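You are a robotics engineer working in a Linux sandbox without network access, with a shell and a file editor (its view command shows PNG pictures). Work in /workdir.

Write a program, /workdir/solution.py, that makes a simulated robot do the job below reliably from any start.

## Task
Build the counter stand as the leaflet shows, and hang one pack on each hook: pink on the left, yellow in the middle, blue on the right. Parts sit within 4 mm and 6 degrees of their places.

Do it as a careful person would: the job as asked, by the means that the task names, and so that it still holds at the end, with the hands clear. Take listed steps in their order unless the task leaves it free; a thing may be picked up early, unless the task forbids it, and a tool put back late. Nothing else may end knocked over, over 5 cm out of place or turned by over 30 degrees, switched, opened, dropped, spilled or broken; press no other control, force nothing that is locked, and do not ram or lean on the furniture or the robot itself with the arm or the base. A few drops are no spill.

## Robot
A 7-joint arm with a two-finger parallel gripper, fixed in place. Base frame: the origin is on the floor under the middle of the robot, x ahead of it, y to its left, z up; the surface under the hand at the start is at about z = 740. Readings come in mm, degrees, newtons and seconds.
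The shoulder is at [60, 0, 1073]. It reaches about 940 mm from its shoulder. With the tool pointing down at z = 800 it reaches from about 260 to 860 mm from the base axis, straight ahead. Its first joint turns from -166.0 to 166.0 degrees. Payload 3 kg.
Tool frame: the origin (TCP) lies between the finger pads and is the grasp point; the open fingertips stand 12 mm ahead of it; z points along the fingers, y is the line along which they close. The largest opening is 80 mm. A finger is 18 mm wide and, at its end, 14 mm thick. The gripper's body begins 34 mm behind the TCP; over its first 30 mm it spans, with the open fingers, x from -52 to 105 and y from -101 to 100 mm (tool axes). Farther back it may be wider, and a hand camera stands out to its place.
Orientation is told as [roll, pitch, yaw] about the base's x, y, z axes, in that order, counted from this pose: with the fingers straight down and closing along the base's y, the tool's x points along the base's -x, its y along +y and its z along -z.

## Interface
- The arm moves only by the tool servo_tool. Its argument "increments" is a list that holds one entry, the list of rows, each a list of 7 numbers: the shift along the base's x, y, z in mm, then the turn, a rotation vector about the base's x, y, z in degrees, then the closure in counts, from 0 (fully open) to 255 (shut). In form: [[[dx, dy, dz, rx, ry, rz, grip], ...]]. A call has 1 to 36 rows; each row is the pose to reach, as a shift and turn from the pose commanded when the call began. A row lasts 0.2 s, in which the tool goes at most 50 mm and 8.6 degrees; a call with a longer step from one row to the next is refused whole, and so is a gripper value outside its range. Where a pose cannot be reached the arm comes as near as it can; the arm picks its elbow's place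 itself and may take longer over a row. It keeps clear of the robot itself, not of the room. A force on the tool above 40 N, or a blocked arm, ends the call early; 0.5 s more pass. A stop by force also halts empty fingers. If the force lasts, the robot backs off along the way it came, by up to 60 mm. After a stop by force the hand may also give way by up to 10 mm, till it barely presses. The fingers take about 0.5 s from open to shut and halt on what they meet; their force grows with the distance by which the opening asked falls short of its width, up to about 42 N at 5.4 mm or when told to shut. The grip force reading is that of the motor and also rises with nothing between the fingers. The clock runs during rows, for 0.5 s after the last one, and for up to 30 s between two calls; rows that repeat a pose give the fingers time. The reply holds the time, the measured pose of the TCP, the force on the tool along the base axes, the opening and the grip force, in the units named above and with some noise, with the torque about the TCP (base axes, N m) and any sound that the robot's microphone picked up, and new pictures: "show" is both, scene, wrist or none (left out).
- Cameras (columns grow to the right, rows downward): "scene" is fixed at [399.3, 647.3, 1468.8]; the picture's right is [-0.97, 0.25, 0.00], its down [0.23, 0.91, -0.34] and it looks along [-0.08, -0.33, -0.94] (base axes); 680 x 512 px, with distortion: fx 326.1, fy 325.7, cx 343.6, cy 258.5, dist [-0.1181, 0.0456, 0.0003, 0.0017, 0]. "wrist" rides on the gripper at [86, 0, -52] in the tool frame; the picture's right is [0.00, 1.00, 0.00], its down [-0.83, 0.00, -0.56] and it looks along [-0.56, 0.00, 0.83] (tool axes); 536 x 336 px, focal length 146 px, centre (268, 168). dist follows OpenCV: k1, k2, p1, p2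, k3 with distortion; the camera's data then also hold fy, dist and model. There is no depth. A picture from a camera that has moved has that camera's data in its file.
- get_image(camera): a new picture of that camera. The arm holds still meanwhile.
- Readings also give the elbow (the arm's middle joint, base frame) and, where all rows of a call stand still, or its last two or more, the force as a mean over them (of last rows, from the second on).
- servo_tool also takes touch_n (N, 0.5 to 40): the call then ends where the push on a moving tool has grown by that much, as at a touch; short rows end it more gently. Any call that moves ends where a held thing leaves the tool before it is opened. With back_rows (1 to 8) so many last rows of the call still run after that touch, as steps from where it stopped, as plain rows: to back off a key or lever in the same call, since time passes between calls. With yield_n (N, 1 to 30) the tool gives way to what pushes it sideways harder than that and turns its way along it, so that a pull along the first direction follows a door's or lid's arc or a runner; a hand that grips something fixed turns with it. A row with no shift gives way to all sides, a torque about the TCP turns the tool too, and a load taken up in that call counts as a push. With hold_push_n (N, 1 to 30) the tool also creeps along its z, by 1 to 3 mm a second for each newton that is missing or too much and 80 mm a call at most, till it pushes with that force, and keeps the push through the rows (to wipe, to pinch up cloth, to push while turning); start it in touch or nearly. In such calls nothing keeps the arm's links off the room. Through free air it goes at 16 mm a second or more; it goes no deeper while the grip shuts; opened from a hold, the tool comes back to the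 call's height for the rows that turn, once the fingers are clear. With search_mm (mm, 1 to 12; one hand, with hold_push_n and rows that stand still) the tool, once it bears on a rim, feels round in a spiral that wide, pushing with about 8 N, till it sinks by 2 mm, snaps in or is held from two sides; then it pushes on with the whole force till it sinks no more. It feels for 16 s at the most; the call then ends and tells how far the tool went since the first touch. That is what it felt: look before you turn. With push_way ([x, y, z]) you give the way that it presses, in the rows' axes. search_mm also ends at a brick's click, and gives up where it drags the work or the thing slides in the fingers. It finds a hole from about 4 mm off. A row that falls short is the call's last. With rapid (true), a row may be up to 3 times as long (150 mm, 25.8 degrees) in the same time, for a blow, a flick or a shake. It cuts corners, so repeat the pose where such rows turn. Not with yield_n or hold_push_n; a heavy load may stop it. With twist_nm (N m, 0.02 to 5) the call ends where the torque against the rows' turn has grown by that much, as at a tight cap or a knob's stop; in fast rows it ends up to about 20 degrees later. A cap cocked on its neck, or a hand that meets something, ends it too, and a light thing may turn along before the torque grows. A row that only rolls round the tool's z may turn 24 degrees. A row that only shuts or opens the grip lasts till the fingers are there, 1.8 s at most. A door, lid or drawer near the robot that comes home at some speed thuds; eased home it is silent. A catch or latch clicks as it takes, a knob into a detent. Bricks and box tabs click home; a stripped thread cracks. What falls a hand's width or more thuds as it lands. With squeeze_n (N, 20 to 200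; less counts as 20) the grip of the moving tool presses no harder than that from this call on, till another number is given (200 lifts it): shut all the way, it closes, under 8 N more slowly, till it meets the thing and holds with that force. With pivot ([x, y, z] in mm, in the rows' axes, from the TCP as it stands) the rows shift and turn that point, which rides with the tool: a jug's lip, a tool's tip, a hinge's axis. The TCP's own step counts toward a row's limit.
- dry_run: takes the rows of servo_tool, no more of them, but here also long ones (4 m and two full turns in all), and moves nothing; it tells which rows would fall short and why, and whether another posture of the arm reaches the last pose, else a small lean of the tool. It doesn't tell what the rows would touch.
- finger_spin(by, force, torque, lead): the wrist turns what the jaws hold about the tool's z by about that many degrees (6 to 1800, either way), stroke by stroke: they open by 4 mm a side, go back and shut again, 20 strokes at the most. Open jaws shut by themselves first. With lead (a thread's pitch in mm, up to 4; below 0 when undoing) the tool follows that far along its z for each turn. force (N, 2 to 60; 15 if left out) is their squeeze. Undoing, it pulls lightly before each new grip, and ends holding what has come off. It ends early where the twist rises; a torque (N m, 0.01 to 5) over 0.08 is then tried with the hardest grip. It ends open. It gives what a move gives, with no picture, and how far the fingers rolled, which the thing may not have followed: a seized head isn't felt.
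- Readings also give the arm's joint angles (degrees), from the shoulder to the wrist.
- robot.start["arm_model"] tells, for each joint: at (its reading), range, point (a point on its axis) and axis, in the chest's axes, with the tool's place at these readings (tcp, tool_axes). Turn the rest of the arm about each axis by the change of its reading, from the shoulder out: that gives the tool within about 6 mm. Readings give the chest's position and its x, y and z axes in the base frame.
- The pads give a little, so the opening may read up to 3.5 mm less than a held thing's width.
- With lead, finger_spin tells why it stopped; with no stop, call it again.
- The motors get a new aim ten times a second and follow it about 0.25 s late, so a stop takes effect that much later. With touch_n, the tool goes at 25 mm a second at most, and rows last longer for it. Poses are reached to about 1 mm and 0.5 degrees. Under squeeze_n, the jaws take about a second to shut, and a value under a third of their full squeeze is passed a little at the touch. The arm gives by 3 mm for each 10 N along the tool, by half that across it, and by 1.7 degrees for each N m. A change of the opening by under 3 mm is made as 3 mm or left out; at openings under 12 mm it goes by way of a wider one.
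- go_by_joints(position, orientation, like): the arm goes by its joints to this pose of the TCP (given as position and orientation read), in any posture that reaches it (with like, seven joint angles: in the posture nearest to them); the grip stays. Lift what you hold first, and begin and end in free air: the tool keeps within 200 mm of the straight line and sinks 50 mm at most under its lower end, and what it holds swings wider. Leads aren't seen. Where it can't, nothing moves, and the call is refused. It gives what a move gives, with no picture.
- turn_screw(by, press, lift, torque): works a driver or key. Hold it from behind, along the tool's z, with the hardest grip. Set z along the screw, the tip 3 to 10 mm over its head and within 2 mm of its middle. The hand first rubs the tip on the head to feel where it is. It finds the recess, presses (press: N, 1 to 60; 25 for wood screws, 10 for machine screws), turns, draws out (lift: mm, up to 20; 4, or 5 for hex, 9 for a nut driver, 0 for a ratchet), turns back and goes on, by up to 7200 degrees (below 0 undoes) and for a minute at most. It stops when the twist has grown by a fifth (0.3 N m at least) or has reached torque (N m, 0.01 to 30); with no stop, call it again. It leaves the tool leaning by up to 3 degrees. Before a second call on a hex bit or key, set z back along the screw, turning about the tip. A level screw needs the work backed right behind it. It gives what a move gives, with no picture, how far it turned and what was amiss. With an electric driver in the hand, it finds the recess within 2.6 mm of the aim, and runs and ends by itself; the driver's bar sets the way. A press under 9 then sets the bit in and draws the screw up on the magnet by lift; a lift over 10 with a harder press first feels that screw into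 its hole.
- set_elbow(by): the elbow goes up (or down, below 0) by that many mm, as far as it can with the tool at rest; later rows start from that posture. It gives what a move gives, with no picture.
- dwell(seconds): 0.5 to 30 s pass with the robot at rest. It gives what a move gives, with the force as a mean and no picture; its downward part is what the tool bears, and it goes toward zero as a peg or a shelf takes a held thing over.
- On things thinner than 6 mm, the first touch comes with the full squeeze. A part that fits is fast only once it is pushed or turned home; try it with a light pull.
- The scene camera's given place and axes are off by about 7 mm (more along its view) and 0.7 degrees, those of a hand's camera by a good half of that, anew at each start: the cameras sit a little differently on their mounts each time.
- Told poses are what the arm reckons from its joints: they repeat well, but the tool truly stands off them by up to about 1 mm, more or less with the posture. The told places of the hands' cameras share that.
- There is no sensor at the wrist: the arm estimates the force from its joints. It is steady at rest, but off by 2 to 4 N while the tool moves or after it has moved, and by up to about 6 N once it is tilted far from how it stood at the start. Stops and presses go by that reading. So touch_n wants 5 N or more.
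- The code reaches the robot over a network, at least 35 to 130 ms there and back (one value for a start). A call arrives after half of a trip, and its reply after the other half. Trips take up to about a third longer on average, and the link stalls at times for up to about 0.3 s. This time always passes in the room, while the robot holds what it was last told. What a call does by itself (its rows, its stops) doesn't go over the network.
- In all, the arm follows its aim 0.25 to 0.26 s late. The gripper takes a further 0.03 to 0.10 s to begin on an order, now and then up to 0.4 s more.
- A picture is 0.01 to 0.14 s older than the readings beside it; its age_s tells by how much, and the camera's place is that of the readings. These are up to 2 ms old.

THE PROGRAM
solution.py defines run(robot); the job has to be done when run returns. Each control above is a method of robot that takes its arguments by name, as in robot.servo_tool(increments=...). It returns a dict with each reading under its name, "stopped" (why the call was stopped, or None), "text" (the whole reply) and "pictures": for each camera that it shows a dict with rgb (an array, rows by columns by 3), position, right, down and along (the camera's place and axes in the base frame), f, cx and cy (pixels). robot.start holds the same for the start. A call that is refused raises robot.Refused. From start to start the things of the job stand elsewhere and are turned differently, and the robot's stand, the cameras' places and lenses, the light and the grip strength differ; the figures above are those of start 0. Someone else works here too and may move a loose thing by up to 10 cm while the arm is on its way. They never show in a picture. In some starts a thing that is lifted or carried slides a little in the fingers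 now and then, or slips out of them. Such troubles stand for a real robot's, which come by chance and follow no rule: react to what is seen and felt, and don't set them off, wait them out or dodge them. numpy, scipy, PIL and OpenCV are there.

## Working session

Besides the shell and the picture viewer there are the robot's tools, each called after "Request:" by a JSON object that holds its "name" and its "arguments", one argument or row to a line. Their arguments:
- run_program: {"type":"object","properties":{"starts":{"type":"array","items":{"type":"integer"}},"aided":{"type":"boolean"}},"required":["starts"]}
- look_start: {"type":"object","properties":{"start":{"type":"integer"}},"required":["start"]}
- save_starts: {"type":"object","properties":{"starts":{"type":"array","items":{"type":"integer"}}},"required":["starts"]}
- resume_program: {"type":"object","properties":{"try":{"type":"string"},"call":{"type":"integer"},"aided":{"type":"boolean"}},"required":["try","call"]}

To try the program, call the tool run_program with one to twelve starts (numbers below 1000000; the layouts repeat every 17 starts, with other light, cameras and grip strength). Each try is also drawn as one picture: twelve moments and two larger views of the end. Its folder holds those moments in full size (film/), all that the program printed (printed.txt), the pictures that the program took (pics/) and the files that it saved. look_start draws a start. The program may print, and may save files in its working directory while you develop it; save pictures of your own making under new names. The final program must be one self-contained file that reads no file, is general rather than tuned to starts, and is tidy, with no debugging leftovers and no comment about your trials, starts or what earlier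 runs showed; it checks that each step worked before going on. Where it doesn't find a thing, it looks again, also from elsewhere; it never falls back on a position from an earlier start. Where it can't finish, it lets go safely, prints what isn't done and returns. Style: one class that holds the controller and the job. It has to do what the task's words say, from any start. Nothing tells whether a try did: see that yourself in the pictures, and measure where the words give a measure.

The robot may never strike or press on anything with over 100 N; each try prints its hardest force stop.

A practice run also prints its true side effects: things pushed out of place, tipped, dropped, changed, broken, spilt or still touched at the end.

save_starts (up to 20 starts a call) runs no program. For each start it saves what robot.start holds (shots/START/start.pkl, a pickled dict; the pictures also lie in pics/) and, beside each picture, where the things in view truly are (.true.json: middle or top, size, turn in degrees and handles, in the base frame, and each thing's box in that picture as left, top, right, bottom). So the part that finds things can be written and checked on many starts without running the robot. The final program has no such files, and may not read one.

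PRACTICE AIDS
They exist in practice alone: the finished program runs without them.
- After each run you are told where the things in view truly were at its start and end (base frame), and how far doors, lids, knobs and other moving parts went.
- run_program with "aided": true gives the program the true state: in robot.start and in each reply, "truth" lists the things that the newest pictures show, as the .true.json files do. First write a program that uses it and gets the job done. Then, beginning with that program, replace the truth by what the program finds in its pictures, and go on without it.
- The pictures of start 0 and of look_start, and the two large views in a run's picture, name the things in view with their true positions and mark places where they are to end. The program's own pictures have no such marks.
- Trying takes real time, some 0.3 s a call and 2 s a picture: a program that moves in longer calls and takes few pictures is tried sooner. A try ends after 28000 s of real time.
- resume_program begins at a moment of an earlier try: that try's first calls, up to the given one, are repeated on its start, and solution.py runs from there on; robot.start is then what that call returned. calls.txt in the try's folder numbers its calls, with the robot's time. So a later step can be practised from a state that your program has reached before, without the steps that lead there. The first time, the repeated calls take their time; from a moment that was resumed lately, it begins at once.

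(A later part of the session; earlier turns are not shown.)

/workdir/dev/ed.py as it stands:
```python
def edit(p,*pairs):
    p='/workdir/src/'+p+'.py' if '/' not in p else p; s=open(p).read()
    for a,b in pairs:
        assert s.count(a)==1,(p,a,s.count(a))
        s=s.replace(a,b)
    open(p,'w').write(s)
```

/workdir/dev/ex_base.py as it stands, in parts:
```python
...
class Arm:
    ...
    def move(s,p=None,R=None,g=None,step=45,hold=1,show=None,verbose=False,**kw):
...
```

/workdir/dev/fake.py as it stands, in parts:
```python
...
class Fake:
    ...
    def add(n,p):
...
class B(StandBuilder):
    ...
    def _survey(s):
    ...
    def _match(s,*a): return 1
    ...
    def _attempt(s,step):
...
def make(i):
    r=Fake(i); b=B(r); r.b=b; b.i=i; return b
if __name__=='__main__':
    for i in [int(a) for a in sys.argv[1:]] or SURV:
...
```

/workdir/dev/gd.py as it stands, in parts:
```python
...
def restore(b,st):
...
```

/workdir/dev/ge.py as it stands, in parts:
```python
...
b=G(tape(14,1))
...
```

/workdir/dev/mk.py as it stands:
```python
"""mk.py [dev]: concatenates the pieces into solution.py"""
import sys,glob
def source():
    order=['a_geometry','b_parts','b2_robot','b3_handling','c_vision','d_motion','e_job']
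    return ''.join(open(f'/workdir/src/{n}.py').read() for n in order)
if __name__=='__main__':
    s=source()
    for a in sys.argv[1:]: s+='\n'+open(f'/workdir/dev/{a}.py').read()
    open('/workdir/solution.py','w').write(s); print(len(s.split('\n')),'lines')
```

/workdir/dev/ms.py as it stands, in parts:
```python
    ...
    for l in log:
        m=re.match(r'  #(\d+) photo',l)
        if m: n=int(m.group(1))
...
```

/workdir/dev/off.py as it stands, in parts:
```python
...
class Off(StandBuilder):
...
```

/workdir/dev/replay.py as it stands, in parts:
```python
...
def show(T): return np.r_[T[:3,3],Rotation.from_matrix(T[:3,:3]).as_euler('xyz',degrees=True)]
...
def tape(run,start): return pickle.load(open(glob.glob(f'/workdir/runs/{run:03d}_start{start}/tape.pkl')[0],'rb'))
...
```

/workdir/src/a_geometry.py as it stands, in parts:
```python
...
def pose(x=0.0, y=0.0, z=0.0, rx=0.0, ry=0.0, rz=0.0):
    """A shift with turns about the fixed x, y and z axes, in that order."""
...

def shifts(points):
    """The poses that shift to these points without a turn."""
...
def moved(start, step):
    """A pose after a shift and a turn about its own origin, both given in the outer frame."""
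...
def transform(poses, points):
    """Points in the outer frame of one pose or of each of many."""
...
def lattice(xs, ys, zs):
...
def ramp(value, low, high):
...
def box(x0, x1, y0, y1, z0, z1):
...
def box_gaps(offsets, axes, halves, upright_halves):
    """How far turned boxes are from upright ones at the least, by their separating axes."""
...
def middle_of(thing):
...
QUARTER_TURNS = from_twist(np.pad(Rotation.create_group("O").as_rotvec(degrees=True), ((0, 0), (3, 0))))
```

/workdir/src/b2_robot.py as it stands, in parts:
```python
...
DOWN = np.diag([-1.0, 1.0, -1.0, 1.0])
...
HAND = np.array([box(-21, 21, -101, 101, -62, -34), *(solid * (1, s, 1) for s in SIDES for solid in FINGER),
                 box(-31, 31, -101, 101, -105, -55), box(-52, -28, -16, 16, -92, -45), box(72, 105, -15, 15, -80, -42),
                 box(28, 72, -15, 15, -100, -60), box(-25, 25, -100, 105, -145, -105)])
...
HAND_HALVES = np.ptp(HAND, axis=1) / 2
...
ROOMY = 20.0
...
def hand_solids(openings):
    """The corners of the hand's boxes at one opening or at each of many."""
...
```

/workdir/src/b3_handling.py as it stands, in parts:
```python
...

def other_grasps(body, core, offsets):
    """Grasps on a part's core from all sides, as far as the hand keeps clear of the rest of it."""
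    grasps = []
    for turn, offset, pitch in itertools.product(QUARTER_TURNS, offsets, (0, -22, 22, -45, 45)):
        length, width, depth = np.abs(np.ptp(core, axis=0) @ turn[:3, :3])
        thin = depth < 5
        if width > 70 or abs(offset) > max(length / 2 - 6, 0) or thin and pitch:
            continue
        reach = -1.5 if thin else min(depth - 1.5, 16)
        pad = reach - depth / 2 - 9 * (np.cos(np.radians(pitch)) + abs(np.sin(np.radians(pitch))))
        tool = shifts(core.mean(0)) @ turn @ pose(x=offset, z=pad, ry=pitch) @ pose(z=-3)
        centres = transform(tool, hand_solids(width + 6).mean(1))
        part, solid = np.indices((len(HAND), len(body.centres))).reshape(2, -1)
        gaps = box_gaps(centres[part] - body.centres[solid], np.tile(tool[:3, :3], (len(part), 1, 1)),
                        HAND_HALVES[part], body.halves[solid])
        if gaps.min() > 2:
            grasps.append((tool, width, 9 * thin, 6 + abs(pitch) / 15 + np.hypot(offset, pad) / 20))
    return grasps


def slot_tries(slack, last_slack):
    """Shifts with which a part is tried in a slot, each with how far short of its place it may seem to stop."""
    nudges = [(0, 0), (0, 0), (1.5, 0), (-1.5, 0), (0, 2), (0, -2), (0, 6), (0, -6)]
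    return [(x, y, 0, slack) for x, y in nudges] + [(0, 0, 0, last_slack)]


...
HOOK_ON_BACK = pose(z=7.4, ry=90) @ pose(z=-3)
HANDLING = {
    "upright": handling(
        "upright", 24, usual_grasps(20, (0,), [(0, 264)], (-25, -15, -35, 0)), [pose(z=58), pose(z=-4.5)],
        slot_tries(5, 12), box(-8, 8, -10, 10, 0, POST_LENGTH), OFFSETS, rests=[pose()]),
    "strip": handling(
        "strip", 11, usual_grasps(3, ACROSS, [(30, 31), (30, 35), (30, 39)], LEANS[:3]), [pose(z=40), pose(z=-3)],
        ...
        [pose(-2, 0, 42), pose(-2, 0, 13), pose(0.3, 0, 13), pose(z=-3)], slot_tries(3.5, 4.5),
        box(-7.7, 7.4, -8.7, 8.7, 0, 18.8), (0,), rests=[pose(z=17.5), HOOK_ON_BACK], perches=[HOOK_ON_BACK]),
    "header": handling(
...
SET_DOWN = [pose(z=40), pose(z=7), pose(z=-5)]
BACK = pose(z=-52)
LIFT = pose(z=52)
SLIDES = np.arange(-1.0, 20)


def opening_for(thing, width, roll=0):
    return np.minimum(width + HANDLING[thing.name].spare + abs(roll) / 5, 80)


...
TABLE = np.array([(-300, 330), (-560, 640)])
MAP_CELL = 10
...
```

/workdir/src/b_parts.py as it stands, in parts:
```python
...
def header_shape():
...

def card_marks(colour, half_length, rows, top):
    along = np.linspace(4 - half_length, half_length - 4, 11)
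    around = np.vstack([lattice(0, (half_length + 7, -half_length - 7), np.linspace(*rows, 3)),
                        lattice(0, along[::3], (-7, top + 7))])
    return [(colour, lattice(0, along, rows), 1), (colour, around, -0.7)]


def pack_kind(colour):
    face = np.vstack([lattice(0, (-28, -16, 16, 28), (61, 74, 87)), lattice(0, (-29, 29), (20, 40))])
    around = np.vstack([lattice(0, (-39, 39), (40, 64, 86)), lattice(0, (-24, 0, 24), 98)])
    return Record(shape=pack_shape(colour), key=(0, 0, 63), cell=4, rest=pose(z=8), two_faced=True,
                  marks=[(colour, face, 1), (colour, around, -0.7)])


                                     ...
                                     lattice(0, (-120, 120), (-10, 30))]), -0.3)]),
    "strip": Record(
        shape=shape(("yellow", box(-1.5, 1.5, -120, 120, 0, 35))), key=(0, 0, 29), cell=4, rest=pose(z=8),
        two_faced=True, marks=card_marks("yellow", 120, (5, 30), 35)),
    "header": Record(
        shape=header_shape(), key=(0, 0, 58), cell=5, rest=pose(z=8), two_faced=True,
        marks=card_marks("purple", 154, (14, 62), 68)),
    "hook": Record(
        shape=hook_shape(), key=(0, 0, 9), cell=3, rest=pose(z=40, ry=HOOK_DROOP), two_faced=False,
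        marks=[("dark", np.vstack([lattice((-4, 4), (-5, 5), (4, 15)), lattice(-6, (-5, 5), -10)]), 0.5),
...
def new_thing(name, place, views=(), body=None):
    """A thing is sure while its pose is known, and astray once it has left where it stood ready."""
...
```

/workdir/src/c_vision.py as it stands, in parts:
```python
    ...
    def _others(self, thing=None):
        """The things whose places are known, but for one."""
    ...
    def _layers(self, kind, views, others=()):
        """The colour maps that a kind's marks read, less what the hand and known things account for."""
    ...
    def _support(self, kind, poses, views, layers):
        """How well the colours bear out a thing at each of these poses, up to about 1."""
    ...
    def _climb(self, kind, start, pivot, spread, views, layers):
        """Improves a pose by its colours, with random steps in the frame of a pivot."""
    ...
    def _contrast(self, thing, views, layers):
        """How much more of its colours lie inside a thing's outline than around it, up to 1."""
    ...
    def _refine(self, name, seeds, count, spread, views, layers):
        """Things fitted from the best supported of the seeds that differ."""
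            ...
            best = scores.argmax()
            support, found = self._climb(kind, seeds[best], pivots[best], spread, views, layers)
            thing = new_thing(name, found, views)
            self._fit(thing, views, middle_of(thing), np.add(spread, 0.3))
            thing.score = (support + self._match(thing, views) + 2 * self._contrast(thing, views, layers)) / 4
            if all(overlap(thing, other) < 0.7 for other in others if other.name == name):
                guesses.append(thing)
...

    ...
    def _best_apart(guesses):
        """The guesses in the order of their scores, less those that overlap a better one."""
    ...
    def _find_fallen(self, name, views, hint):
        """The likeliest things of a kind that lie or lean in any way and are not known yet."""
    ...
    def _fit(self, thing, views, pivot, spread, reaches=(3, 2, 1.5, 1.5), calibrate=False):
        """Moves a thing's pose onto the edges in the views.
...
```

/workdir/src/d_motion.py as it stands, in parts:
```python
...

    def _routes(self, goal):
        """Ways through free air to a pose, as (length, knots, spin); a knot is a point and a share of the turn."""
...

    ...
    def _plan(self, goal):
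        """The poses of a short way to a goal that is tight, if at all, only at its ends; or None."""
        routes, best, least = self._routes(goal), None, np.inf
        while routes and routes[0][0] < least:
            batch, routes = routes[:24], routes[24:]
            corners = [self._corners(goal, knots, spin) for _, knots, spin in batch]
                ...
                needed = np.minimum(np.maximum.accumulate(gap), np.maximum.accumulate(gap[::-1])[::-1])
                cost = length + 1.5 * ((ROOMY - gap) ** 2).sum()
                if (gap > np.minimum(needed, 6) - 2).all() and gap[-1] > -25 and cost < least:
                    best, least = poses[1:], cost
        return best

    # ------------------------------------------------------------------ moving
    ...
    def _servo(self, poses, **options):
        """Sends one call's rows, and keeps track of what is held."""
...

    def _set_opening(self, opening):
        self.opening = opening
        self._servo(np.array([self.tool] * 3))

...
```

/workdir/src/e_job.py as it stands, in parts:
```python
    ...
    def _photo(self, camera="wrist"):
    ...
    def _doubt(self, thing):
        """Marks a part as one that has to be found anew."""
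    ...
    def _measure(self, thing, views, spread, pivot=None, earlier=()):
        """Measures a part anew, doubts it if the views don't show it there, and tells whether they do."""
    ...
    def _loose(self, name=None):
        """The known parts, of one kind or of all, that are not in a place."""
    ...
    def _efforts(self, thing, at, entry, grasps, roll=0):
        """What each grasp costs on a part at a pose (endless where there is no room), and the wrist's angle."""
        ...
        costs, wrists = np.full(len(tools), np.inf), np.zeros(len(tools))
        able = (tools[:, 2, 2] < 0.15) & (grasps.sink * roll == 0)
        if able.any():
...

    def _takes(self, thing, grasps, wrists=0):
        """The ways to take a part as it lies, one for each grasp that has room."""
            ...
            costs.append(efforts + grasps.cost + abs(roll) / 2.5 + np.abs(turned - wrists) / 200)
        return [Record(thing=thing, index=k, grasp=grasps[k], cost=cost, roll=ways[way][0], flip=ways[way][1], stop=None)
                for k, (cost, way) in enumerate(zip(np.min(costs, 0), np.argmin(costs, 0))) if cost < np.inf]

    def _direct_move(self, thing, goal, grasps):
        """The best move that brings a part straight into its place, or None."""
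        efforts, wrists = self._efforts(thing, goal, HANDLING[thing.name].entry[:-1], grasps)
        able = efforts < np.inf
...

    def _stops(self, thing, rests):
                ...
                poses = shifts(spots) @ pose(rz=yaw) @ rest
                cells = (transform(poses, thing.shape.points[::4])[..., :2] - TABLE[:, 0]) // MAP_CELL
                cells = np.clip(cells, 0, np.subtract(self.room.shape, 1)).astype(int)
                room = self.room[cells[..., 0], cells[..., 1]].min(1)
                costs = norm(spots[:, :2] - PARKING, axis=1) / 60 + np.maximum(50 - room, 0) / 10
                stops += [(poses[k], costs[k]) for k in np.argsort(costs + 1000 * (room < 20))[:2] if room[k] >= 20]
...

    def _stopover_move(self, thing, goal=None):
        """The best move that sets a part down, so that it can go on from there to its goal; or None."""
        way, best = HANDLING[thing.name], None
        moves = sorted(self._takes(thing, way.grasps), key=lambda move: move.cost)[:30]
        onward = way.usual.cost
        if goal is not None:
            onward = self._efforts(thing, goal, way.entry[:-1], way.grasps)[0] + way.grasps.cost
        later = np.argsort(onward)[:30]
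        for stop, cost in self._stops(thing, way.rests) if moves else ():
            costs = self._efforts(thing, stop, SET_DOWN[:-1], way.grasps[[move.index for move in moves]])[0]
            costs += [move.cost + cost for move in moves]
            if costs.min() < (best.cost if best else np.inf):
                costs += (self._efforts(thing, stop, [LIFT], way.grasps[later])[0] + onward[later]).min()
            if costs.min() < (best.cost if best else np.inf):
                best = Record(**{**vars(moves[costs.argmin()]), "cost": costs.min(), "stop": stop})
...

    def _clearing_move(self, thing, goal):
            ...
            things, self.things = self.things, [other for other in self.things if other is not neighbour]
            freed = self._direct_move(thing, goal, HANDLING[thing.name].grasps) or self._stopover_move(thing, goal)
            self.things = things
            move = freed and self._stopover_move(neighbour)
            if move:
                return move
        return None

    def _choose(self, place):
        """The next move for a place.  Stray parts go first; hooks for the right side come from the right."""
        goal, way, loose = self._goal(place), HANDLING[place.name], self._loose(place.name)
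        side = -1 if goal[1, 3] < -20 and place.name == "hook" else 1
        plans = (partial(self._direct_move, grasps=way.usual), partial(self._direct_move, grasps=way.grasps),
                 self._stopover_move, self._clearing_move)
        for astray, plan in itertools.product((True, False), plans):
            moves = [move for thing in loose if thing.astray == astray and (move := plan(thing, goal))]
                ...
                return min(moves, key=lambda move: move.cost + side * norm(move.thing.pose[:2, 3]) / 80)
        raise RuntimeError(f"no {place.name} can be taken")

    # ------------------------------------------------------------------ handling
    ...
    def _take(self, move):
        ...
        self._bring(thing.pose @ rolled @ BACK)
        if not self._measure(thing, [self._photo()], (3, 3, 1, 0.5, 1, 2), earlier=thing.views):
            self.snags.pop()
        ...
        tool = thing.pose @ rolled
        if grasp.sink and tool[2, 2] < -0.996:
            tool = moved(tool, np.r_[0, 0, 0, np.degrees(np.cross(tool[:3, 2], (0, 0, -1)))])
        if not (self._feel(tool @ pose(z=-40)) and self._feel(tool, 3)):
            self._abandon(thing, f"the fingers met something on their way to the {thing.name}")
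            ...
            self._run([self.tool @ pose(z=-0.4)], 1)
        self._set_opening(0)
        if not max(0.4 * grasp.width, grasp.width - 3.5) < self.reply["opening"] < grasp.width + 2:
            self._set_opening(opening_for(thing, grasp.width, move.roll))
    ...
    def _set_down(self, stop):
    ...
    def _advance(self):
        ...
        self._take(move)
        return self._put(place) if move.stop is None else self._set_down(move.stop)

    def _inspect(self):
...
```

```bash
cd /workdir/dev; ./py <<'E'
from ed import edit
s=open('/workdir/src/b3_handling.py').read()
a=s.index('def other_grasps('); b=s.index('def slot_tries(')
edit('b3_handling',(s[a:b],'''def other_grasps(body, core, offsets):
    """Grasps on a part's core from all sides, as far as the hand keeps clear of the rest of it."""
    grasps = []
    for turn, offset, pitch, deep in itertools.product(QUARTER_TURNS, offsets, (0, -22, 22, -45, 45), (True, False)):
        length, width, depth = np.abs(np.ptp(core, axis=0) @ turn[:3, :3])
        thin, flush = depth < 5, abs(body.size @ turn[:3, 2]) < 5
        if width > 70 or abs(offset) > max(length / 2 - 6, 0) or flush and pitch or depth < 15 and not deep:
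            continue
        reach = -1.5 if thin else min(depth - 1.5, 16) - 4 * (not deep)
        cos, sin = np.cos(np.radians(pitch)), abs(np.sin(np.radians(pitch)))
        pad = reach - depth / 2 - 9 * (cos + sin)
        tool = shifts(core.mean(0)) @ turn @ pose(x=offset, z=pad, ry=pitch) @ pose(z=-3)
        centres = transform(tool, hand_solids(width + 6).mean(1))
        part, solid = np.indices((len(HAND), len(body.centres))).reshape(2, -1)
        gaps = box_gaps(centres[part] - body.centres[solid], np.tile(tool[:3, :3], (len(part), 1, 1)),
                        HAND_HALVES[part], body.halves[solid])
        if gaps.min() > 2:
            cost = 6 + abs(pitch) / (6 if thin else 15) + np.hypot(offset, pad) / 20 + 5 * (not deep)
            grasps.append((tool, width, thin * 10 / cos, cost))
    return grasps


'''),
('''def opening_for(''','''def grasps_for(thing):
    """A part's grasps; to pinch a card that lies aslant, both fingers come down to its lower edge."""
    grasps = HANDLING[thing.name].grasps.copy()
    for grasp, flip in itertools.product(grasps, (0, 180) if abs(thing.pose[2, 0]) > 0.87 else ()):
        at = thing.pose @ pose(rz=flip)
        tips = at @ grasp.pose @ pose(z=12)
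        if grasp.sink and tips[2, 2] < 0:
            across = tips[:3, 1]
            turn = np.degrees(np.cross(across, across * (1, 1, 0)))
            grasp.pose = inv(at) @ moved(tips, np.r_[0, 0, -abs(across[2]) * grasp.width / 2, turn]) @ pose(z=-12)
    return grasps


def opening_for('''))
edit('b_parts',
('''    "strip": Record(
        shape=shape(("yellow", box(-1.5, 1.5, -120, 120, 0, 35))), key=(0, 0, 29), cell=4, rest=pose(z=8),
        two_faced=True, marks=card_marks("yellow", 120, (5, 30), 35)),
    "header": Record(
        shape=header_shape(), key=(0, 0, 58), cell=5, rest=pose(z=8), two_faced=True,
        marks=card_marks("purple", 154, (14, 62), 68)),
''','''    "strip": Record(
        shape=shape(("yellow", box(-1.5, 1.5, -120, 120, 0, 35))), key=(0, 0, 29), cell=4, rest=pose(z=8),
        two_faced=True, marks=card_marks("yellow", 120, (5, 31), 35),
        upright=("yellow", lattice(0, np.linspace(-62, 62, 40), (23, 25, 27)))),
    "header": Record(
        shape=header_shape(), key=(0, 0, 58), cell=5, rest=pose(z=8), two_faced=True,
        marks=card_marks("purple", 154, (14, 62), 68)),
''') if 0 else ('''def card_marks(''','''def card_marks('''))
edit('e_job',
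('''        if not self._measure(thing, [self._photo()], (3, 3, 1, 0.5, 1, 2), earlier=thing.views):''',
'''        spread = (3, 3, 3, 2, 2, 2) if thing.astray else (3, 3, 1, 0.5, 1, 2)
        if not self._measure(thing, [self._photo()], spread, earlier=thing.views):'''),
('''        if grasp.sink and tool[2, 2] < -0.996:
            tool = moved(tool, np.r_[0, 0, 0, np.degrees(np.cross(tool[:3, 2], (0, 0, -1)))])
''',''),
('''        self._set_opening(0)
        if not max(0.4 * grasp.width, grasp.width - 3.5) < self.reply["opening"] < grasp.width + 2:''',
'''        self._set_opening(0, squeeze_n=20 if grasp.width > 30 else 200)
        if not max(0.4 * grasp.width, 0.95 * grasp.width - 3.5) < self.reply["opening"] < grasp.width + 2:'''),
('''        way, best = HANDLING[thing.name], None
        moves = sorted(self._takes(thing, way.grasps), key=lambda move: move.cost)[:30]
''','''        way, grasps, best = HANDLING[thing.name], grasps_for(thing), None
        moves = sorted(self._takes(thing, grasps), key=lambda move: move.cost)[:40]
'''),
('''        later = np.argsort(onward)[:30]
        for stop, cost in self._stops(thing, way.rests) if moves else ():
            costs = self._efforts(thing, stop, SET_DOWN[:-1], way.grasps[[move.index for move in moves]])[0]
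            costs += [move.cost + cost for move in moves]
            if costs.min() < (best.cost if best else np.inf):
                costs += (self._efforts(thing, stop, [LIFT], way.grasps[later])[0] + onward[later]).min()
''','''        later = np.argsort(onward)[:40]
        for stop, cost in self._stops(thing, way.rests) if moves else ():
            costs = self._efforts(thing, stop, SET_DOWN[:-1], grasps[[move.index for move in moves]])[0]
            costs += [move.cost + cost for move in moves]
            if costs.min() < (best.cost if best else np.inf):
                rest = (self._efforts(thing, stop, [LIFT], way.grasps[later])[0] + onward[later]).min()
                costs += min(rest, 70 - 10 * stop[2, 2]) if stop[2, 2] > thing.pose[2, 2] + 0.5 else rest
'''),
('''    def _direct_move(self, thing, goal, grasps):
        """The best move that brings a part straight into its place, or None."""
''','''    def _direct_move(self, thing, goal, usual=False):
        """The best move that brings a part straight into its place, or None."""
        grasps = HANDLING[thing.name].usual if usual else grasps_for(thing)
'''),
('''            freed = self._direct_move(thing, goal, HANDLING[thing.name].grasps) or self._stopover_move(thing, goal)
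''','''            freed = self._direct_move(thing, goal) or self._stopover_move(thing, goal)
'''),
('''            if move:
                return move
        return None
''','''            if move:
                move.frees = thing
                return move
        return None
'''),
('''        goal, way, loose = self._goal(place), HANDLING[place.name], self._loose(place.name)
''','''        goal, loose = self._goal(place), self._loose(place.name)
'''),
('''        plans = (partial(self._direct_move, grasps=way.usual), partial(self._direct_move, grasps=way.grasps),
                 self._stopover_move, self._clearing_move)
''','''        plans = partial(self._direct_move, usual=True), self._direct_move, self._stopover_move, self._clearing_move
'''),
('''        raise RuntimeError(f"no {place.name} can be taken")
''','''        place.tries += 2
        for thing in loose:
            self._doubt(thing)
        raise RuntimeError(f"no {place.name} can be taken")
'''),
('''        return [Record(thing=thing, index=k, grasp=grasps[k], cost=cost, roll=ways[way][0], flip=ways[way][1], stop=None)
''','''        return [Record(thing=thing, index=k, grasp=grasps[k], cost=cost, roll=ways[way][0], flip=ways[way][1],
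                       stop=None, frees=None)
'''),
('''        return self._put(place) if move.stop is None else self._set_down(move.stop)
''','''        if move.frees:
            self._doubt(move.frees)
        return self._put(place) if move.stop is None else self._set_down(move.stop)
'''),
('''                cells = (transform(poses, thing.shape.points[::4])[..., :2] - TABLE[:, 0]) // MAP_CELL
                cells = np.clip(cells, 0, np.subtract(self.room.shape, 1)).astype(int)
                room = self.room[cells[..., 0], cells[..., 1]].min(1)
''','''                room = self._room_at(transform(poses, thing.shape.points[::4])).min(1)
'''))
edit('d_motion',
('''    def _set_opening(self, opening):
        self.opening = opening
        self._servo(np.array([self.tool] * 3))''','''    def _set_opening(self, opening, **options):
        self.opening = opening
        self._servo(np.array([self.tool] * 3), **options)'''),
('''    def _routes(self, goal):''','''    def _room_at(self, points):
        """How far the table is bare all round the spots under these points."""
        cells = np.clip((points[..., :2] - TABLE[:, 0]) // MAP_CELL, 0, np.subtract(self.room.shape, 1)).astype(int)
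        return self.room[cells[..., 0], cells[..., 1]]

    def _routes(self, goal):'''),
('''        """The poses of a short way to a goal that is tight, if at all, only at its ends; or None."""''',
'''        """The poses of a short way to a goal that is tight, if at all, only at its ends; or None.

        A load is carried over bare table rather than over other things.
        """'''),
('''                cost = length + 1.5 * ((ROOMY - gap) ** 2).sum()
''','''                cost = length + 1.5 * ((ROOMY - gap) ** 2).sum()
                if self.held:
                    spots = (path @ self.grip @ shifts(self.held.shape.middle))[:, :3, 3]
                    cost += norm(np.diff(spots[:, :2], axis=0), axis=1) @ ramp(self._room_at(spots[1:]), 50, 10)
'''))
edit('b_parts',
('''def card_marks(colour, half_length, rows, top):
    along = np.linspace(4 - half_length, half_length - 4, 11)
    around = np.vstack([lattice(0, (half_length + 7, -half_length - 7), np.linspace(*rows, 3)),
                        lattice(0, along[::3], (-7, top + 7))])
    return [(colour, lattice(0, along, rows), 1), (colour, around, -0.7)]
''','''def card_marks(colour, half_length, rows, top):
    along = np.linspace(4 - half_length, half_length - 4, 11)
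    around = np.vstack([lattice(0, (half_length + 7, -half_length - 7), np.linspace(*rows, 3)),
                        lattice(0, along[::3], (-7, top + 7))])
    return [(colour, lattice(0, along, rows), 1), (colour, around, -0.7)]


def blanks(body, points):
    """Points in a part's print or notches, and their likes on its other side, which show its colour."""
    return points, points * (1, 1, -1) + (0, 0, body.size[2])
''') if 0 else ('def pack_kind(','def pack_kind('))
E
grep -n "def _find_fallen" -A16 ../src/c_vision.py | tail -6
```

```text
245-            turned = middle_of(best) @ QUARTER_TURNS @ shifts(-kind.shape.middle)
246-            guesses += self._refine(name, turned, 8, spread, views, layers)
247-        return self._best_apart(guesses)
248-
249-    # ------------------------------------------------------------------ edges
250-
```

```bash
cd /workdir/dev; ./py <<'E'
from ed import edit
edit('b_parts',
('''def card_marks(colour, half_length, rows, top):
''','''def card_marks(colour, half_length, rows, top, blanks):
    """The marks of a long card; its blanks, in the print or in notches, tell which way up it is."""
'''),
('''    return [(colour, lattice(0, along, rows), 1), (colour, around, -0.7)]
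''','''    return [(colour, lattice(0, along, rows), 0.9), (colour, around, -0.7), (colour, blanks, -0.4),
            (colour, blanks * (1, 1, -1) + (0, 0, top), 0.4)]
'''),
('''        two_faced=True, marks=card_marks("yellow", 120, (5, 30), 35)),''',
'''        two_faced=True, marks=card_marks("yellow", 120, (5, 32), 35, lattice(0, np.linspace(-62, 62, 16), (24, 27)))),'''),
('''card_marks("purple", 154, (14, 62), 68)''','''card_marks("purple", 154, (14, 62), 68, lattice(0, (-148, -136, 136, 148), 3))'''))
E
python3 mk.py log; ./py <<'E'
from gd import *
print({k:len(v.grasps) for k,v in HANDLING.items()})
for start,key,name in ((8,115,'strip'),(8,244,'strip'),(8,274,'strip'),(8,311,'strip'),(14,27,'strip'),(14,87,'header')):
    t=tape(14,start); S=pickle.load(open('/workdir/runs/014_start%d/states.pkl'%start,'rb')); b=Off(t); restore(b,S[key])
    nxt=min(k for k in S if isinstance(k,int) and k>key); L=open('/workdir/runs/014_start%d/log.txt'%start).read()
    seg=L[L.index('from call %d'%key):]; seg=seg[:seg.index('FOUND')]; ph=[int(x) for x in re.findall(r'#(\d+) photo',seg)][-4:]
    V=[b.at(n) for n in ph]; th=next(x for x in b.things if x.name==name and not x.sure)
    f=b._find_fallen(name,V,th.pose)[0]; lay=b._layers(f.kind,V,b._others())
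    both=np.array([f.pose,middle_of(f)@pose(rx=180)@shifts(-f.shape.middle)])
    print(start,key,'%.2f'%f.score,show(f.pose),'z axis',f.pose[:3,2],b._support(f.kind,both,V,lay).round(2).tolist())
E
```

```text
1691 lines
{'upright': 413, 'strip': 370, 'bar': 410, 'hook': 150, 'header': 340, 'pink': 214, 'yellow': 214, 'blue': 214}
8 115 0.93 [-211.4    1.4    0.6  178.    88.   177.4] z axis [ 1. -0. -0.] [0.95, 0.81]
8 244 0.88 [-16.4 140.8 298.7   2.7  88.2   3.3] z axis [1. 0. 0.] [0.9, 0.79]
8 274 0.91 [ 18.4 139.5 299.3 -35.8 -89.7  35.6] z axis [-1.  0.  0.] [0.95, 0.81]
8 311 0.92 [-14.6 139.2 299.4  -9.8  89.5 -10. ] z axis [ 1. -0.  0.] [0.92, 0.86]
14 27 0.82 [-61.8 344.1   8.6  -0.8  68.8  89.1] z axis [0.  0.9 0.4] [0.89, 0.4]
14 87 0.61 [-239.7 -119.6   -1.5    0.5    0.1 -180. ] z axis [-0.  0.  1.] [0.65, 0.22]
```

```bash
cd /workdir/dev; export OMP_NUM_THREADS=1; (timeout 560 python3 stray.py 1 14 hook > /tmp/s1.txt 2>&1 &); timeout 560 python3 stray.py 2 5 pink strip upright bar header > /tmp/s2.txt 2>&1; cat /tmp/s1.txt /tmp/s2.txt | cut -c1-200
```

```text
BAD hook#11 L3 [-164, 82, 9] up +y ho:1 7s
BAD hook#13 L10 [-12, -62, 31] up +z [no hook can be taken] L4 [no hook can be taken] L4 [no hook can be taken] L4 [no hook can be taken] 12s
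BAD hook#6 L0 [-149, -158, 9] up -y ho:0 4s
BAD hook#4 L3 [-171, -32, 9] up -y ho:2 7s
OK  hook#6 L4 [29, -236, 18] up +z ho:8(t30) ->[-210, 10, 17] L4 ho:1(t6) 7s
BAD hook#6 L10 [-40, 48, 31] up -z ho:0 3s
BAD hook#5 L7 [-29, 25, 21] up -y ho:2 3s
BAD hook#12 L4 [-180, 49, 9] up +y ho:1 8s
BAD hook#13 L10 [1, 87, 31] up +z [no hook can be taken] L4 [no hook can be taken] L4 [no hook can be taken] L4 [no hook can be taken] 11s
BAD hook#6 L0 [-53, -241, 9] up -y ho:0 3s
BAD hook#6 L3 [7, 60, 31] up -z ho:0 2s
BAD hook#5 L1 [-147, 41, 9] up +y ho:2 7s
BAD hook#12 L7 [-101, -248, 9] up -y ho:1 3s
BAD hook#11 L1 [-174, -28, 9] up -y ho:1 7s
<string>:1570: UserWarning: Gimbal lock detected. Setting third angle to zero since it is not possible to uniquely determine all angles.
OK  pink#8 L10 [-168, -6, 7] up -x pi:25(t0s) ->[37, -140, 306] L4 pi:9(t90) NOWAY NOWAY [there is no free way] pi:9(t90) NOWAY 8s
BAD pink#15 L1 [-153, 65, 7] up +x [no pink can be taken] L4 [no pink can be taken] L4 [no pink can be taken] L4 [no pink can be taken] 14s
OK  pink#8 L10 [-212, 63, 7] up +x pi:24(t0s) ->[0, 103, 306] L4 pi:9(t90) 6s
OK  pink#8 L0 [-167, 66, 7] up +x pi:24(t0s) ->[0, 103, 306] L4 pi:9(t90) 6s
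OK  pink#8 L10 [-231, -76, 7] up +x pi:24(t0s) ->[0, 103, 306] L4 pi:9(t90) 6s
OK  strip#2 L7 [-18, 240, 2] up -x ba:5 ->[-210, 10, 0] L4 L4 st:32(t0s) ->[9, 155, 300] L4 st:0(t90) 24s
OK  strip#2 L7 [-87, 193, 2] up +x st:19(t0s) ->[0, 122, 300] L4 st:0(t90) 7s
OK  strip#2 L10 [-19, 217, 2] up +x st:18(t0s) ->[9, 155, 300] L4 st:0(t90) 8s
OK  strip#2 L1 [-107, 205, 2] up -x st:19(t0s) ->[0, 122, 300] L4 st:0(t90) NOWAY 8s
OK  strip#2 L0 [-141, 163, 2] up -x st:18(t0s) ->[0, 122, 300] L4 st:0(t90) 7s
<string>:1054: UserWarning: Gimbal lock detected. Setting third angle to zero since it is not possible to uniquely determine all angles.
<string>:1087: UserWarning: Gimbal lock detected. Setting third angle to zero since it is not possible to uniquely determine all angles.
OK  upright#0 L3 [-146, 66, 10] up +y up:14(t0) 2s
OK  upright#1 L4 [-23, 14, 23] up +y up:11(t0) ->[-210, 10, 0] L4 up:1(t25) 5s
OK  upright#0 L4 [97, -67, 14] up +x up:7(t0) ->[-210, 10, 0] L4 up:1(t25) 5s
OK  upright#1 L1 [-21, -73, 27] up -x up:15(t0) 1s
OK  upright#0 L0 [-5, 14, 27] up +x up:6(t0) ->[-210, 10, 0] L4 up:1(t25) 5s
OK  bar#3 L10 [38, 194, 8] up +x ba:21(t0) ->[9, -140, 303] L4 ba:3(t90) 10s
OK  bar#3 L3 [4, 86, 21] up +x ba:25(t45) 3s
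OK  bar#3 L10 [1, 92, 21] up +x ba:25(t45) 3s
<string>:1443: UserWarning: Gimbal lock detected. Setting third angle to zero since it is not possible to uniquely determine all angles.
BAD bar#10 L1 [-21, 114, 23] up -z ba:21(t0) ->[0, 131, 303] NOWAY NOWAY [there is no free way] ->[-9, 140, 303] NOWAY NOWAY [there is no free way] ->[-9, 140, 303] NOWAY NOWAY [there i 16s
OK  bar#10 L7 [-118, 186, 10] up -z ba:22(t0) ->[0, -149, 303] L4 ba:4(t90) 9s
OK  header#17 L3 [-213, 203, 2] up -x he:20(t0s) ->[30, -122, 300] L4 he:2(t90) 7s
OK  header#17 L7 [-172, 226, 2] up +x he:28(t0s) NOWAY 3s
OK  header#17 L10 [-171, 277, 2] up -x he:25(t0s) NOWAY NOWAY [there is no free way] ->[-35, 140, 300] L4 he:20(t90) 5s
OK  header#17 L7 [-126, 265, 2] up +x he:28(t0s) NOWAY 3s
OK  header#17 L10 [-181, 283, 2] up +x he:24(t0s) NOWAY 3s
```

```bash
cd /workdir/dev; ./py <<'E' 2>&1 | grep -v Warn
from fake import *
b=make(3); b._survey()
for p in b.places[:4]:
    t=b._loose(p.name)[0]; t.pose=b._goal(p); p.thing=t
h=b._loose('hook')[0]; h.pose=pose(-170,-30,8.7,rx=90,rz=40); h.astray=True; way=HANDLING['hook']
m=b._takes(h,way.grasps)
for x in m: print('  take',show(x.grasp.pose@DOWN),'w %.0f cost %.1f'%(x.grasp.width,x.cost), 'tilt %.0f'%np.degrees(np.arccos(-(h.pose@x.grasp.pose)[2,2])))
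G=way.grasps; T=h.pose@G.pose
k=[i for i in range(len(G)) if abs(T[i,2,2]+.707)<.02 and G.pose[i][2,2]<-.6]
for i in k: print(show(G.pose[i]@DOWN),G.width[i],show(T[i]@DOWN), b._efforts(h,h.pose,[LIFT],G[[i]])[0])
E
```

```text
  take [ -0.1   8.8   9.4 -90.   90.    0. ] w 15 cost 23.3 tilt 0
  take [ -0.2   8.8   9.4 -90.  -90.    0. ] w 15 cost 22.8 tilt 0
[-0.1  7.6 11.5  0.  45.  90. ] 15.099999999999998 [-162.7  -38.9   16.3    0.   -45.   130. ] [inf]
[-0.1 11.6 11.5  0.  45.  90. ] 15.099999999999998 [-162.7  -38.9   20.3    0.   -45.   130. ] [inf]
[ -0.2   7.6  11.5   0.  -45.  -90. ] 15.100000000000005 [-162.7  -38.9   16.3    0.    45.   -50. ] [inf]
[ -0.2  11.6  11.5   0.  -45.  -90. ] 15.100000000000005 [-162.7  -38.9   20.3    0.    45.   -50. ] [inf]
[ -0.2   2.1  17.6   0.  -45.  -90. ] 15.100000000000007 [-158.8  -43.6   10.8    0.    45.   -50. ] [inf]
[ -0.2   2.1  21.6   0.  -45.  -90. ] 15.100000000000007 [-156.2  -46.7   10.8    0.    45.   -50. ] [inf]
[-0.1  2.1 17.6  0.  45.  90. ] 15.100000000000003 [-158.8  -43.6   10.8   -0.   -45.   130. ] [inf]
[-0.1  2.1 21.6  0.  45.  90. ] 15.100000000000003 [-156.2  -46.7   10.8   -0.   -45.   130. ] [inf]
```

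```bash
cd /workdir/dev; ./py <<'E'
from ed import edit
edit('e_job',
('''        onward = way.usual.cost
        if goal is not None:
            onward = self._efforts(thing, goal, way.entry[:-1], way.grasps)[0] + way.grasps.cost
        later = np.argsort(onward)[:40]
''','''        onward = np.where(way.grasps.pose[:, 2, 2] < -0.6, 60, np.inf)
        if goal is None:
            onward[:len(way.usual)] = 0
        else:
            onward = np.minimum(onward, self._efforts(thing, goal, way.entry[:-1], way.grasps)[0])
        onward += way.grasps.cost
'''),
('''                rest = (self._efforts(thing, stop, [LIFT], way.grasps[later])[0] + onward[later]).min()
                costs += min(rest, 70 - 10 * stop[2, 2]) if stop[2, 2] > thing.pose[2, 2] + 0.5 else rest
''','''                later = np.argsort(onward + 1000 * ((stop @ way.grasps.pose)[:, 2, 2] > LEVEL))[:40]
                costs += (self._efforts(thing, stop, [LIFT], way.grasps[later])[0] + onward[later]).min()
'''),
('''        """The best move that sets a part down, so that it can go on from there to its goal; or None."""''',
'''        """The best move that sets a part down so that it can go on to its goal, or at least be stood up; or None."""'''),
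('(tools[:, 2, 2] < 0.15)','(tools[:, 2, 2] < LEVEL)'))
edit('b3_handling',
('''rests=[pose(z=17.5), HOOK_ON_BACK], perches=[HOOK_ON_BACK]),''','''perches=[HOOK_ON_BACK],
        rests=[pose(z=17.5), HOOK_ON_BACK, pose(z=8.7, rx=90), pose(z=8.7, rx=-90)]),'''),
('''BACK = pose(z=-52)
''','''BACK = pose(z=-52)
LEVEL = 0.15
'''))
edit('c_vision',
('''            support, found = self._climb(kind, seeds[best], pivots[best], spread, views, layers)
            thing = new_thing(name, found, views)
            self._fit(thing, views, middle_of(thing), np.add(spread, 0.3))
            thing.score = (support + self._match(thing, views) + 2 * self._contrast(thing, views, layers)) / 4
''','''            support, found = self._climb(kind, seeds[best], pivots[best], spread, views, layers)
            thing = new_thing(name, found, views)
            self._fit(thing, views, middle_of(thing), np.add(spread, 0.3))
            thing.score = (support + self._match(thing, views) + 2 * self._contrast(thing, views, layers)) / 4
'''),
('''            guesses += self._refine(name, turned, 8, spread, views, layers)
        return self._best_apart(guesses)
''','''            guesses += self._refine(name, turned, 8, spread, views, layers)
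        for thing in guesses if name in ("strip", "header") else ():
            both = np.array([thing.pose, middle_of(thing) @ pose(rx=180) @ shifts(-kind.shape.middle)])
            thing.pose = both[self._support(kind, both, views, layers).argmax()]
        return self._best_apart(guesses)
'''))
E
cat > stray.py <<'E'
from fake import *
import warnings; warnings.simplefilter('ignore')
REG={'upright':((-150,150),(-250,150)),'strip':((-200,0),(0,250)),'bar':((-200,50),(0,250)),'hook':((-220,50),(-400,100)),'header':((-220,60),(0,300)),'pink':((-250,-100),(-400,100))}
def case(name,seed):
    rng=np.random.default_rng(seed)
    i=int(rng.choice([0,1,3,4,7,10])); b=make(i); b._survey()
    idx=rng.choice([k for k,p in enumerate(b.places) if p.name==name])
    for p in b.places[:idx]:
        t=b._loose(p.name)[0]; t.pose=b._goal(p); p.thing=t
    t=b._loose(name)[0]
    while True:
        Q=QUARTER_TURNS[rng.integers(24)]; ext=np.ptp(transform(Q,t.shape.corners),axis=0)
        if ext[2]>{'hook':40,'upright':30,'bar':21}.get(name,15): continue
        P=pose(*[rng.uniform(*r) for r in REG[name]],rz=rng.uniform(0,360))@Q@shifts(-t.shape.middle)
        for lev in (0,12.7):
            t.pose=pose(z=lev-transform(P,t.shape.corners)[:,2].min())@P
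            pts=transform(t.pose,t.shape.points)
            hit=any(((np.abs(transform(inv(o.pose),pts)[:,None]-o.shape.centres)-o.shape.halves).max(2)<0).any() or ((np.abs(transform(inv(t.pose)@o.pose,o.shape.points)[:,None]-t.shape.centres)-t.shape.halves).max(2)<0).any() for o in b.things if o is not t)
            m=middle_of(t)[:3,3]; onbase=-109<m[0]<39 and abs(m[1])<164
            if not hit and onbase==(lev>0): break
        else: continue
        break
    t.astray=True; up=int(np.abs(t.pose[2,:3]).argmax())
    return b,t,idx,'%s:%d #%d L%d %s up %s%s'%(name,seed,idx,i,m.round().astype(int).tolist(),'-+'[int(t.pose[2,up]>0)],'xyz'[up])
if __name__=='__main__':
  for name in sys.argv[3:]:
    for seed in range(int(sys.argv[1]),int(sys.argv[2])):
        b,t,idx,desc=case(name,seed); t0=time.time()
        for _ in range(5):
            b._attempt(b._advance)
            if b.places[idx].thing or 'can be taken' in ' '.join(b.log): break
        print('OK ' if b.places[idx].thing is t else 'BAD',desc,' '.join(x for x in b.log if x[0]!='L').replace('[there is no free way]','[NFW]').replace(', ',',')[:130],'%.0fs'%(time.time()-t0),flush=True)
E
export OMP_NUM_THREADS=1; (timeout 570 python3 stray.py 0 20 hook > /tmp/s1.txt 2>&1 &); timeout 570 python3 stray.py 0 12 pink bar > /tmp/s2.txt 2>&1; sleep 20; cat /tmp/s1.txt /tmp/s2.txt | cut -c1-200
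```

```text
BAD hook:0 #11 L10 [-139, -189, 18] up -z ho:1 2s
BAD hook:1 #11 L3 [-181, 74, 9] up +y ho:97(t22) ->[-180,10,9] ho:97(t22) ->[-180,10,9] ho:97(t22) ->[-180,10,9] ho:97(t22) ->[-180,10,9] ho:97(t22) ->[-180,10,9] 34s
BAD hook:2 #5 L10 [-68, -325, 9] up +y ho:110(t0) ->[-210,-140,9] ho:98(t0) ->[-210,-140,9] ho:98(t0) ->[-210,-140,9] ho:98(t0) ->[-210,-140,9] ho:98(t0) ->[-210,-140,9] 26s
BAD hook:3 #4 L7 [-91, -320, 9] up +y ho:2 3s
BAD hook:4 #13 L7 [44, -360, 9] up +y [no hook can be taken] 1s
BAD hook:5 #12 L7 [-81, -257, 18] up -z ho:1 2s
BAD hook:6 #11 L3 [-120, -213, 9] up +y ye:6 ->[32,-122,306] ho:114(t0) ->[-180,10,9] ho:97(t22) ->[-180,10,9] ho:97(t22) ->[-180,10,9] ho:97(t22) ->[-180,10,9] 33s
BAD hook:7 #11 L10 [2, -1, 31] up -z ho:1 2s
BAD hook:8 #5 L7 [-134, -6, 18] up -z ho:2 7s
BAD hook:9 #13 L3 [28, -387, 18] up -z [no hook can be taken] 1s
BAD hook:10 #13 L7 [38, 13, 31] up +z [no hook can be taken] 2s
BAD hook:11 #4 L0 [-58, -386, 9] up -y ho:2 3s
OK  hook:12 #5 L4 [-158, -65, 18] up -z ho:50(t0) ->[0,143,306] ho:24(t45) 6s
BAD hook:13 #13 L10 [-54, -399, 9] up -y pi:6 ->[37,-140,306] ho:110(t45) ->[-240,-110,9] ho:101(t22) ->[-240,-110,9] ho:101(t22) ->[-240,-110,9] ho:101(t22) ->[-240,-110, 29s
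BAD hook:14 #12 L0 [-14, -42, 21] up +y ho:1 3s
OK  hook:15 #12 L10 [34, -391, 18] up +z ho:13(t12) 2s
BAD hook:16 #11 L4 [-214, 37, 9] up -y ho:97(t22) NOWAY NOWAY [NFW] ho:100(t45) NOWAY NOWAY [NFW] ho:108(t22) NOWAY NOWAY [NFW] ho:110(t0) ->[-210,-20,9] ho:97(t22) ->[- 26s
OK  hook:17 #13 L7 [-69, -216, 18] up +z ho:13(t0) !6 3s
OK  pink:0 #15 L10 [-192, 99, 7] up -x pi:25(t0s) ->[37,-140,306] pi:9(t90) NOWAY NOWAY [NFW] pi:9(t90) NOWAY 9s
OK  pink:1 #15 L3 [-187, 14, 7] up +x pi:25(t22s) !6 ->[32,-122,306] pi:9(t90) 6s
OK  pink:2 #8 L10 [-185, -65, 7] up -x pi:25(t0s) ->[37,-140,306] pi:9(t90) NOWAY NOWAY [NFW] pi:9(t90) NOWAY 8s
OK  pink:3 #8 L7 [-226, -33, 7] up +x pi:22(t0s) ->[37,-140,306] pi:9(t90) NOWAY NOWAY [NFW] pi:9(t90) NOWAY 9s
OK  pink:4 #15 L7 [-223, -96, 7] up -x pi:21(t0s) ->[18,108,306] pi:9(t90) 6s
OK  pink:5 #15 L7 [-243, -376, 7] up -x pi:21(t0s) ->[37,-140,306] pi:9(t90) NOWAY NOWAY [NFW] pi:9(t90) NOWAY 9s
OK  pink:6 #15 L3 [-201, -60, 7] up +x pi:25(t22s) ->[0,103,306] pi:9(t90) 6s
OK  pink:7 #15 L10 [-167, 98, 7] up +x pi:22(t0s) ->[0,103,306] pi:9(t90) 5s
OK  pink:8 #8 L7 [-202, -6, 7] up +x pi:21(t0s) ->[18,108,306] pi:9(t90) NOWAY 6s
OK  pink:9 #15 L3 [-184, -158, 7] up -x pi:34(t45s) ->[32,-122,306] pi:9(t90) 5s
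OK  pink:10 #15 L7 [-199, -112, 7] up +x pi:21(t0s) ->[37,-140,306] pi:9(t90) NOWAY NOWAY [NFW] pi:9(t90) NOWAY 8s
BAD pink:11 #8 L0 [-231, 74, 7] up -x pi:25(t45s) NOWAY NOWAY [NFW] ->[-19,-172,306] pi:16(t45) NOWAY NOWAY [NFW] ->[-19,-172,306] pi:16(t45) NOWAY NOWAY [NFW] ->[-19,- 21s
OK  bar:0 #10 L10 [-190, 4, 8] up -x ba:12(t22) NOWAY 5s
OK  bar:1 #10 L3 [40, 181, 10] up +z ba:3(t0) 2s
OK  bar:2 #3 L10 [4, 23, 23] up +z ba:2(t0) 2s
OK  bar:3 #3 L7 [-168, 74, 10] up +z ba:4(t0) 1s
OK  bar:4 #10 L7 [35, 146, 21] up -x ba:10(t22) NOWAY 6s
OK  bar:5 #10 L7 [44, 224, 10] up -z ba:22(t0) ->[0,-149,303] ba:4(t90) 8s
OK  bar:6 #10 L3 [-187, 213, 10] up +z ba:3(t12) 2s
OK  bar:7 #10 L10 [-197, 48, 8] up +x ba:12(t22) NOWAY 4s
BAD bar:8 #3 L7 [-52, 151, 23] up -z ba:20(t22) ->[5,148,303] NOWAY NOWAY [NFW] ->[-9,140,303] NOWAY NOWAY [NFW] ->[-9,140,303] NOWAY NOWAY [NFW] ->[-9,140,303] NOWAY  16s
OK  bar:9 #10 L3 [-199, 208, 10] up -z ba:22(t0) ->[-5,132,303] ba:3(t90) 9s
OK  bar:10 #10 L7 [-143, 213, 10] up +z ba:3(t0) 2s
OK  bar:11 #3 L0 [-108, 128, 23] up -z ba:21(t0) ->[0,131,303] ba:3(t90) 9s
```

```bash
cd /workdir; ls; wc -l src/*; ls dev; ls runs | tail -30
```

```text
dev
pics
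runs
shots
solution.py
src
start0
v
  212 src/a_geometry.py
   35 src/b2_robot.py
  169 src/b3_handling.py
  140 src/b_parts.py
  346 src/c_vision.py
  202 src/d_motion.py
  507 src/e_job.py
 1611 total
all.pkl
arm.py
b1.pkl
b2.pkl
b3.pkl
cs.py
ed.py
ex1.py
ex2.py
ex3.py
ex_base.py
fake.py
fitlib.py
gd.py
ge.py
h1.py
lib.py
log.py
loose.pkl
m_base.py
m_parts.py
mk.py
ms.py
o2
off.py
py
r1.py
r2.py
replay.py
slides.py
src_v1
stray.py
t1.py
t2.py
t3.py
t4.py
t5.py
t6.py
tv.py
ub.pkl
009_start8
010_start10
010_start12
010_start13
010_start14
010_start15
010_start16
010_start9
012_start0
012_start4
012_start9
013_start1
013_start10
013_start11
013_start12
013_start13
013_start14
013_start2
013_start3
013_start5
013_start6
013_start7
013_start8
014_start1
014_start13
014_start14
014_start5
014_start6
014_start7
014_start8
```

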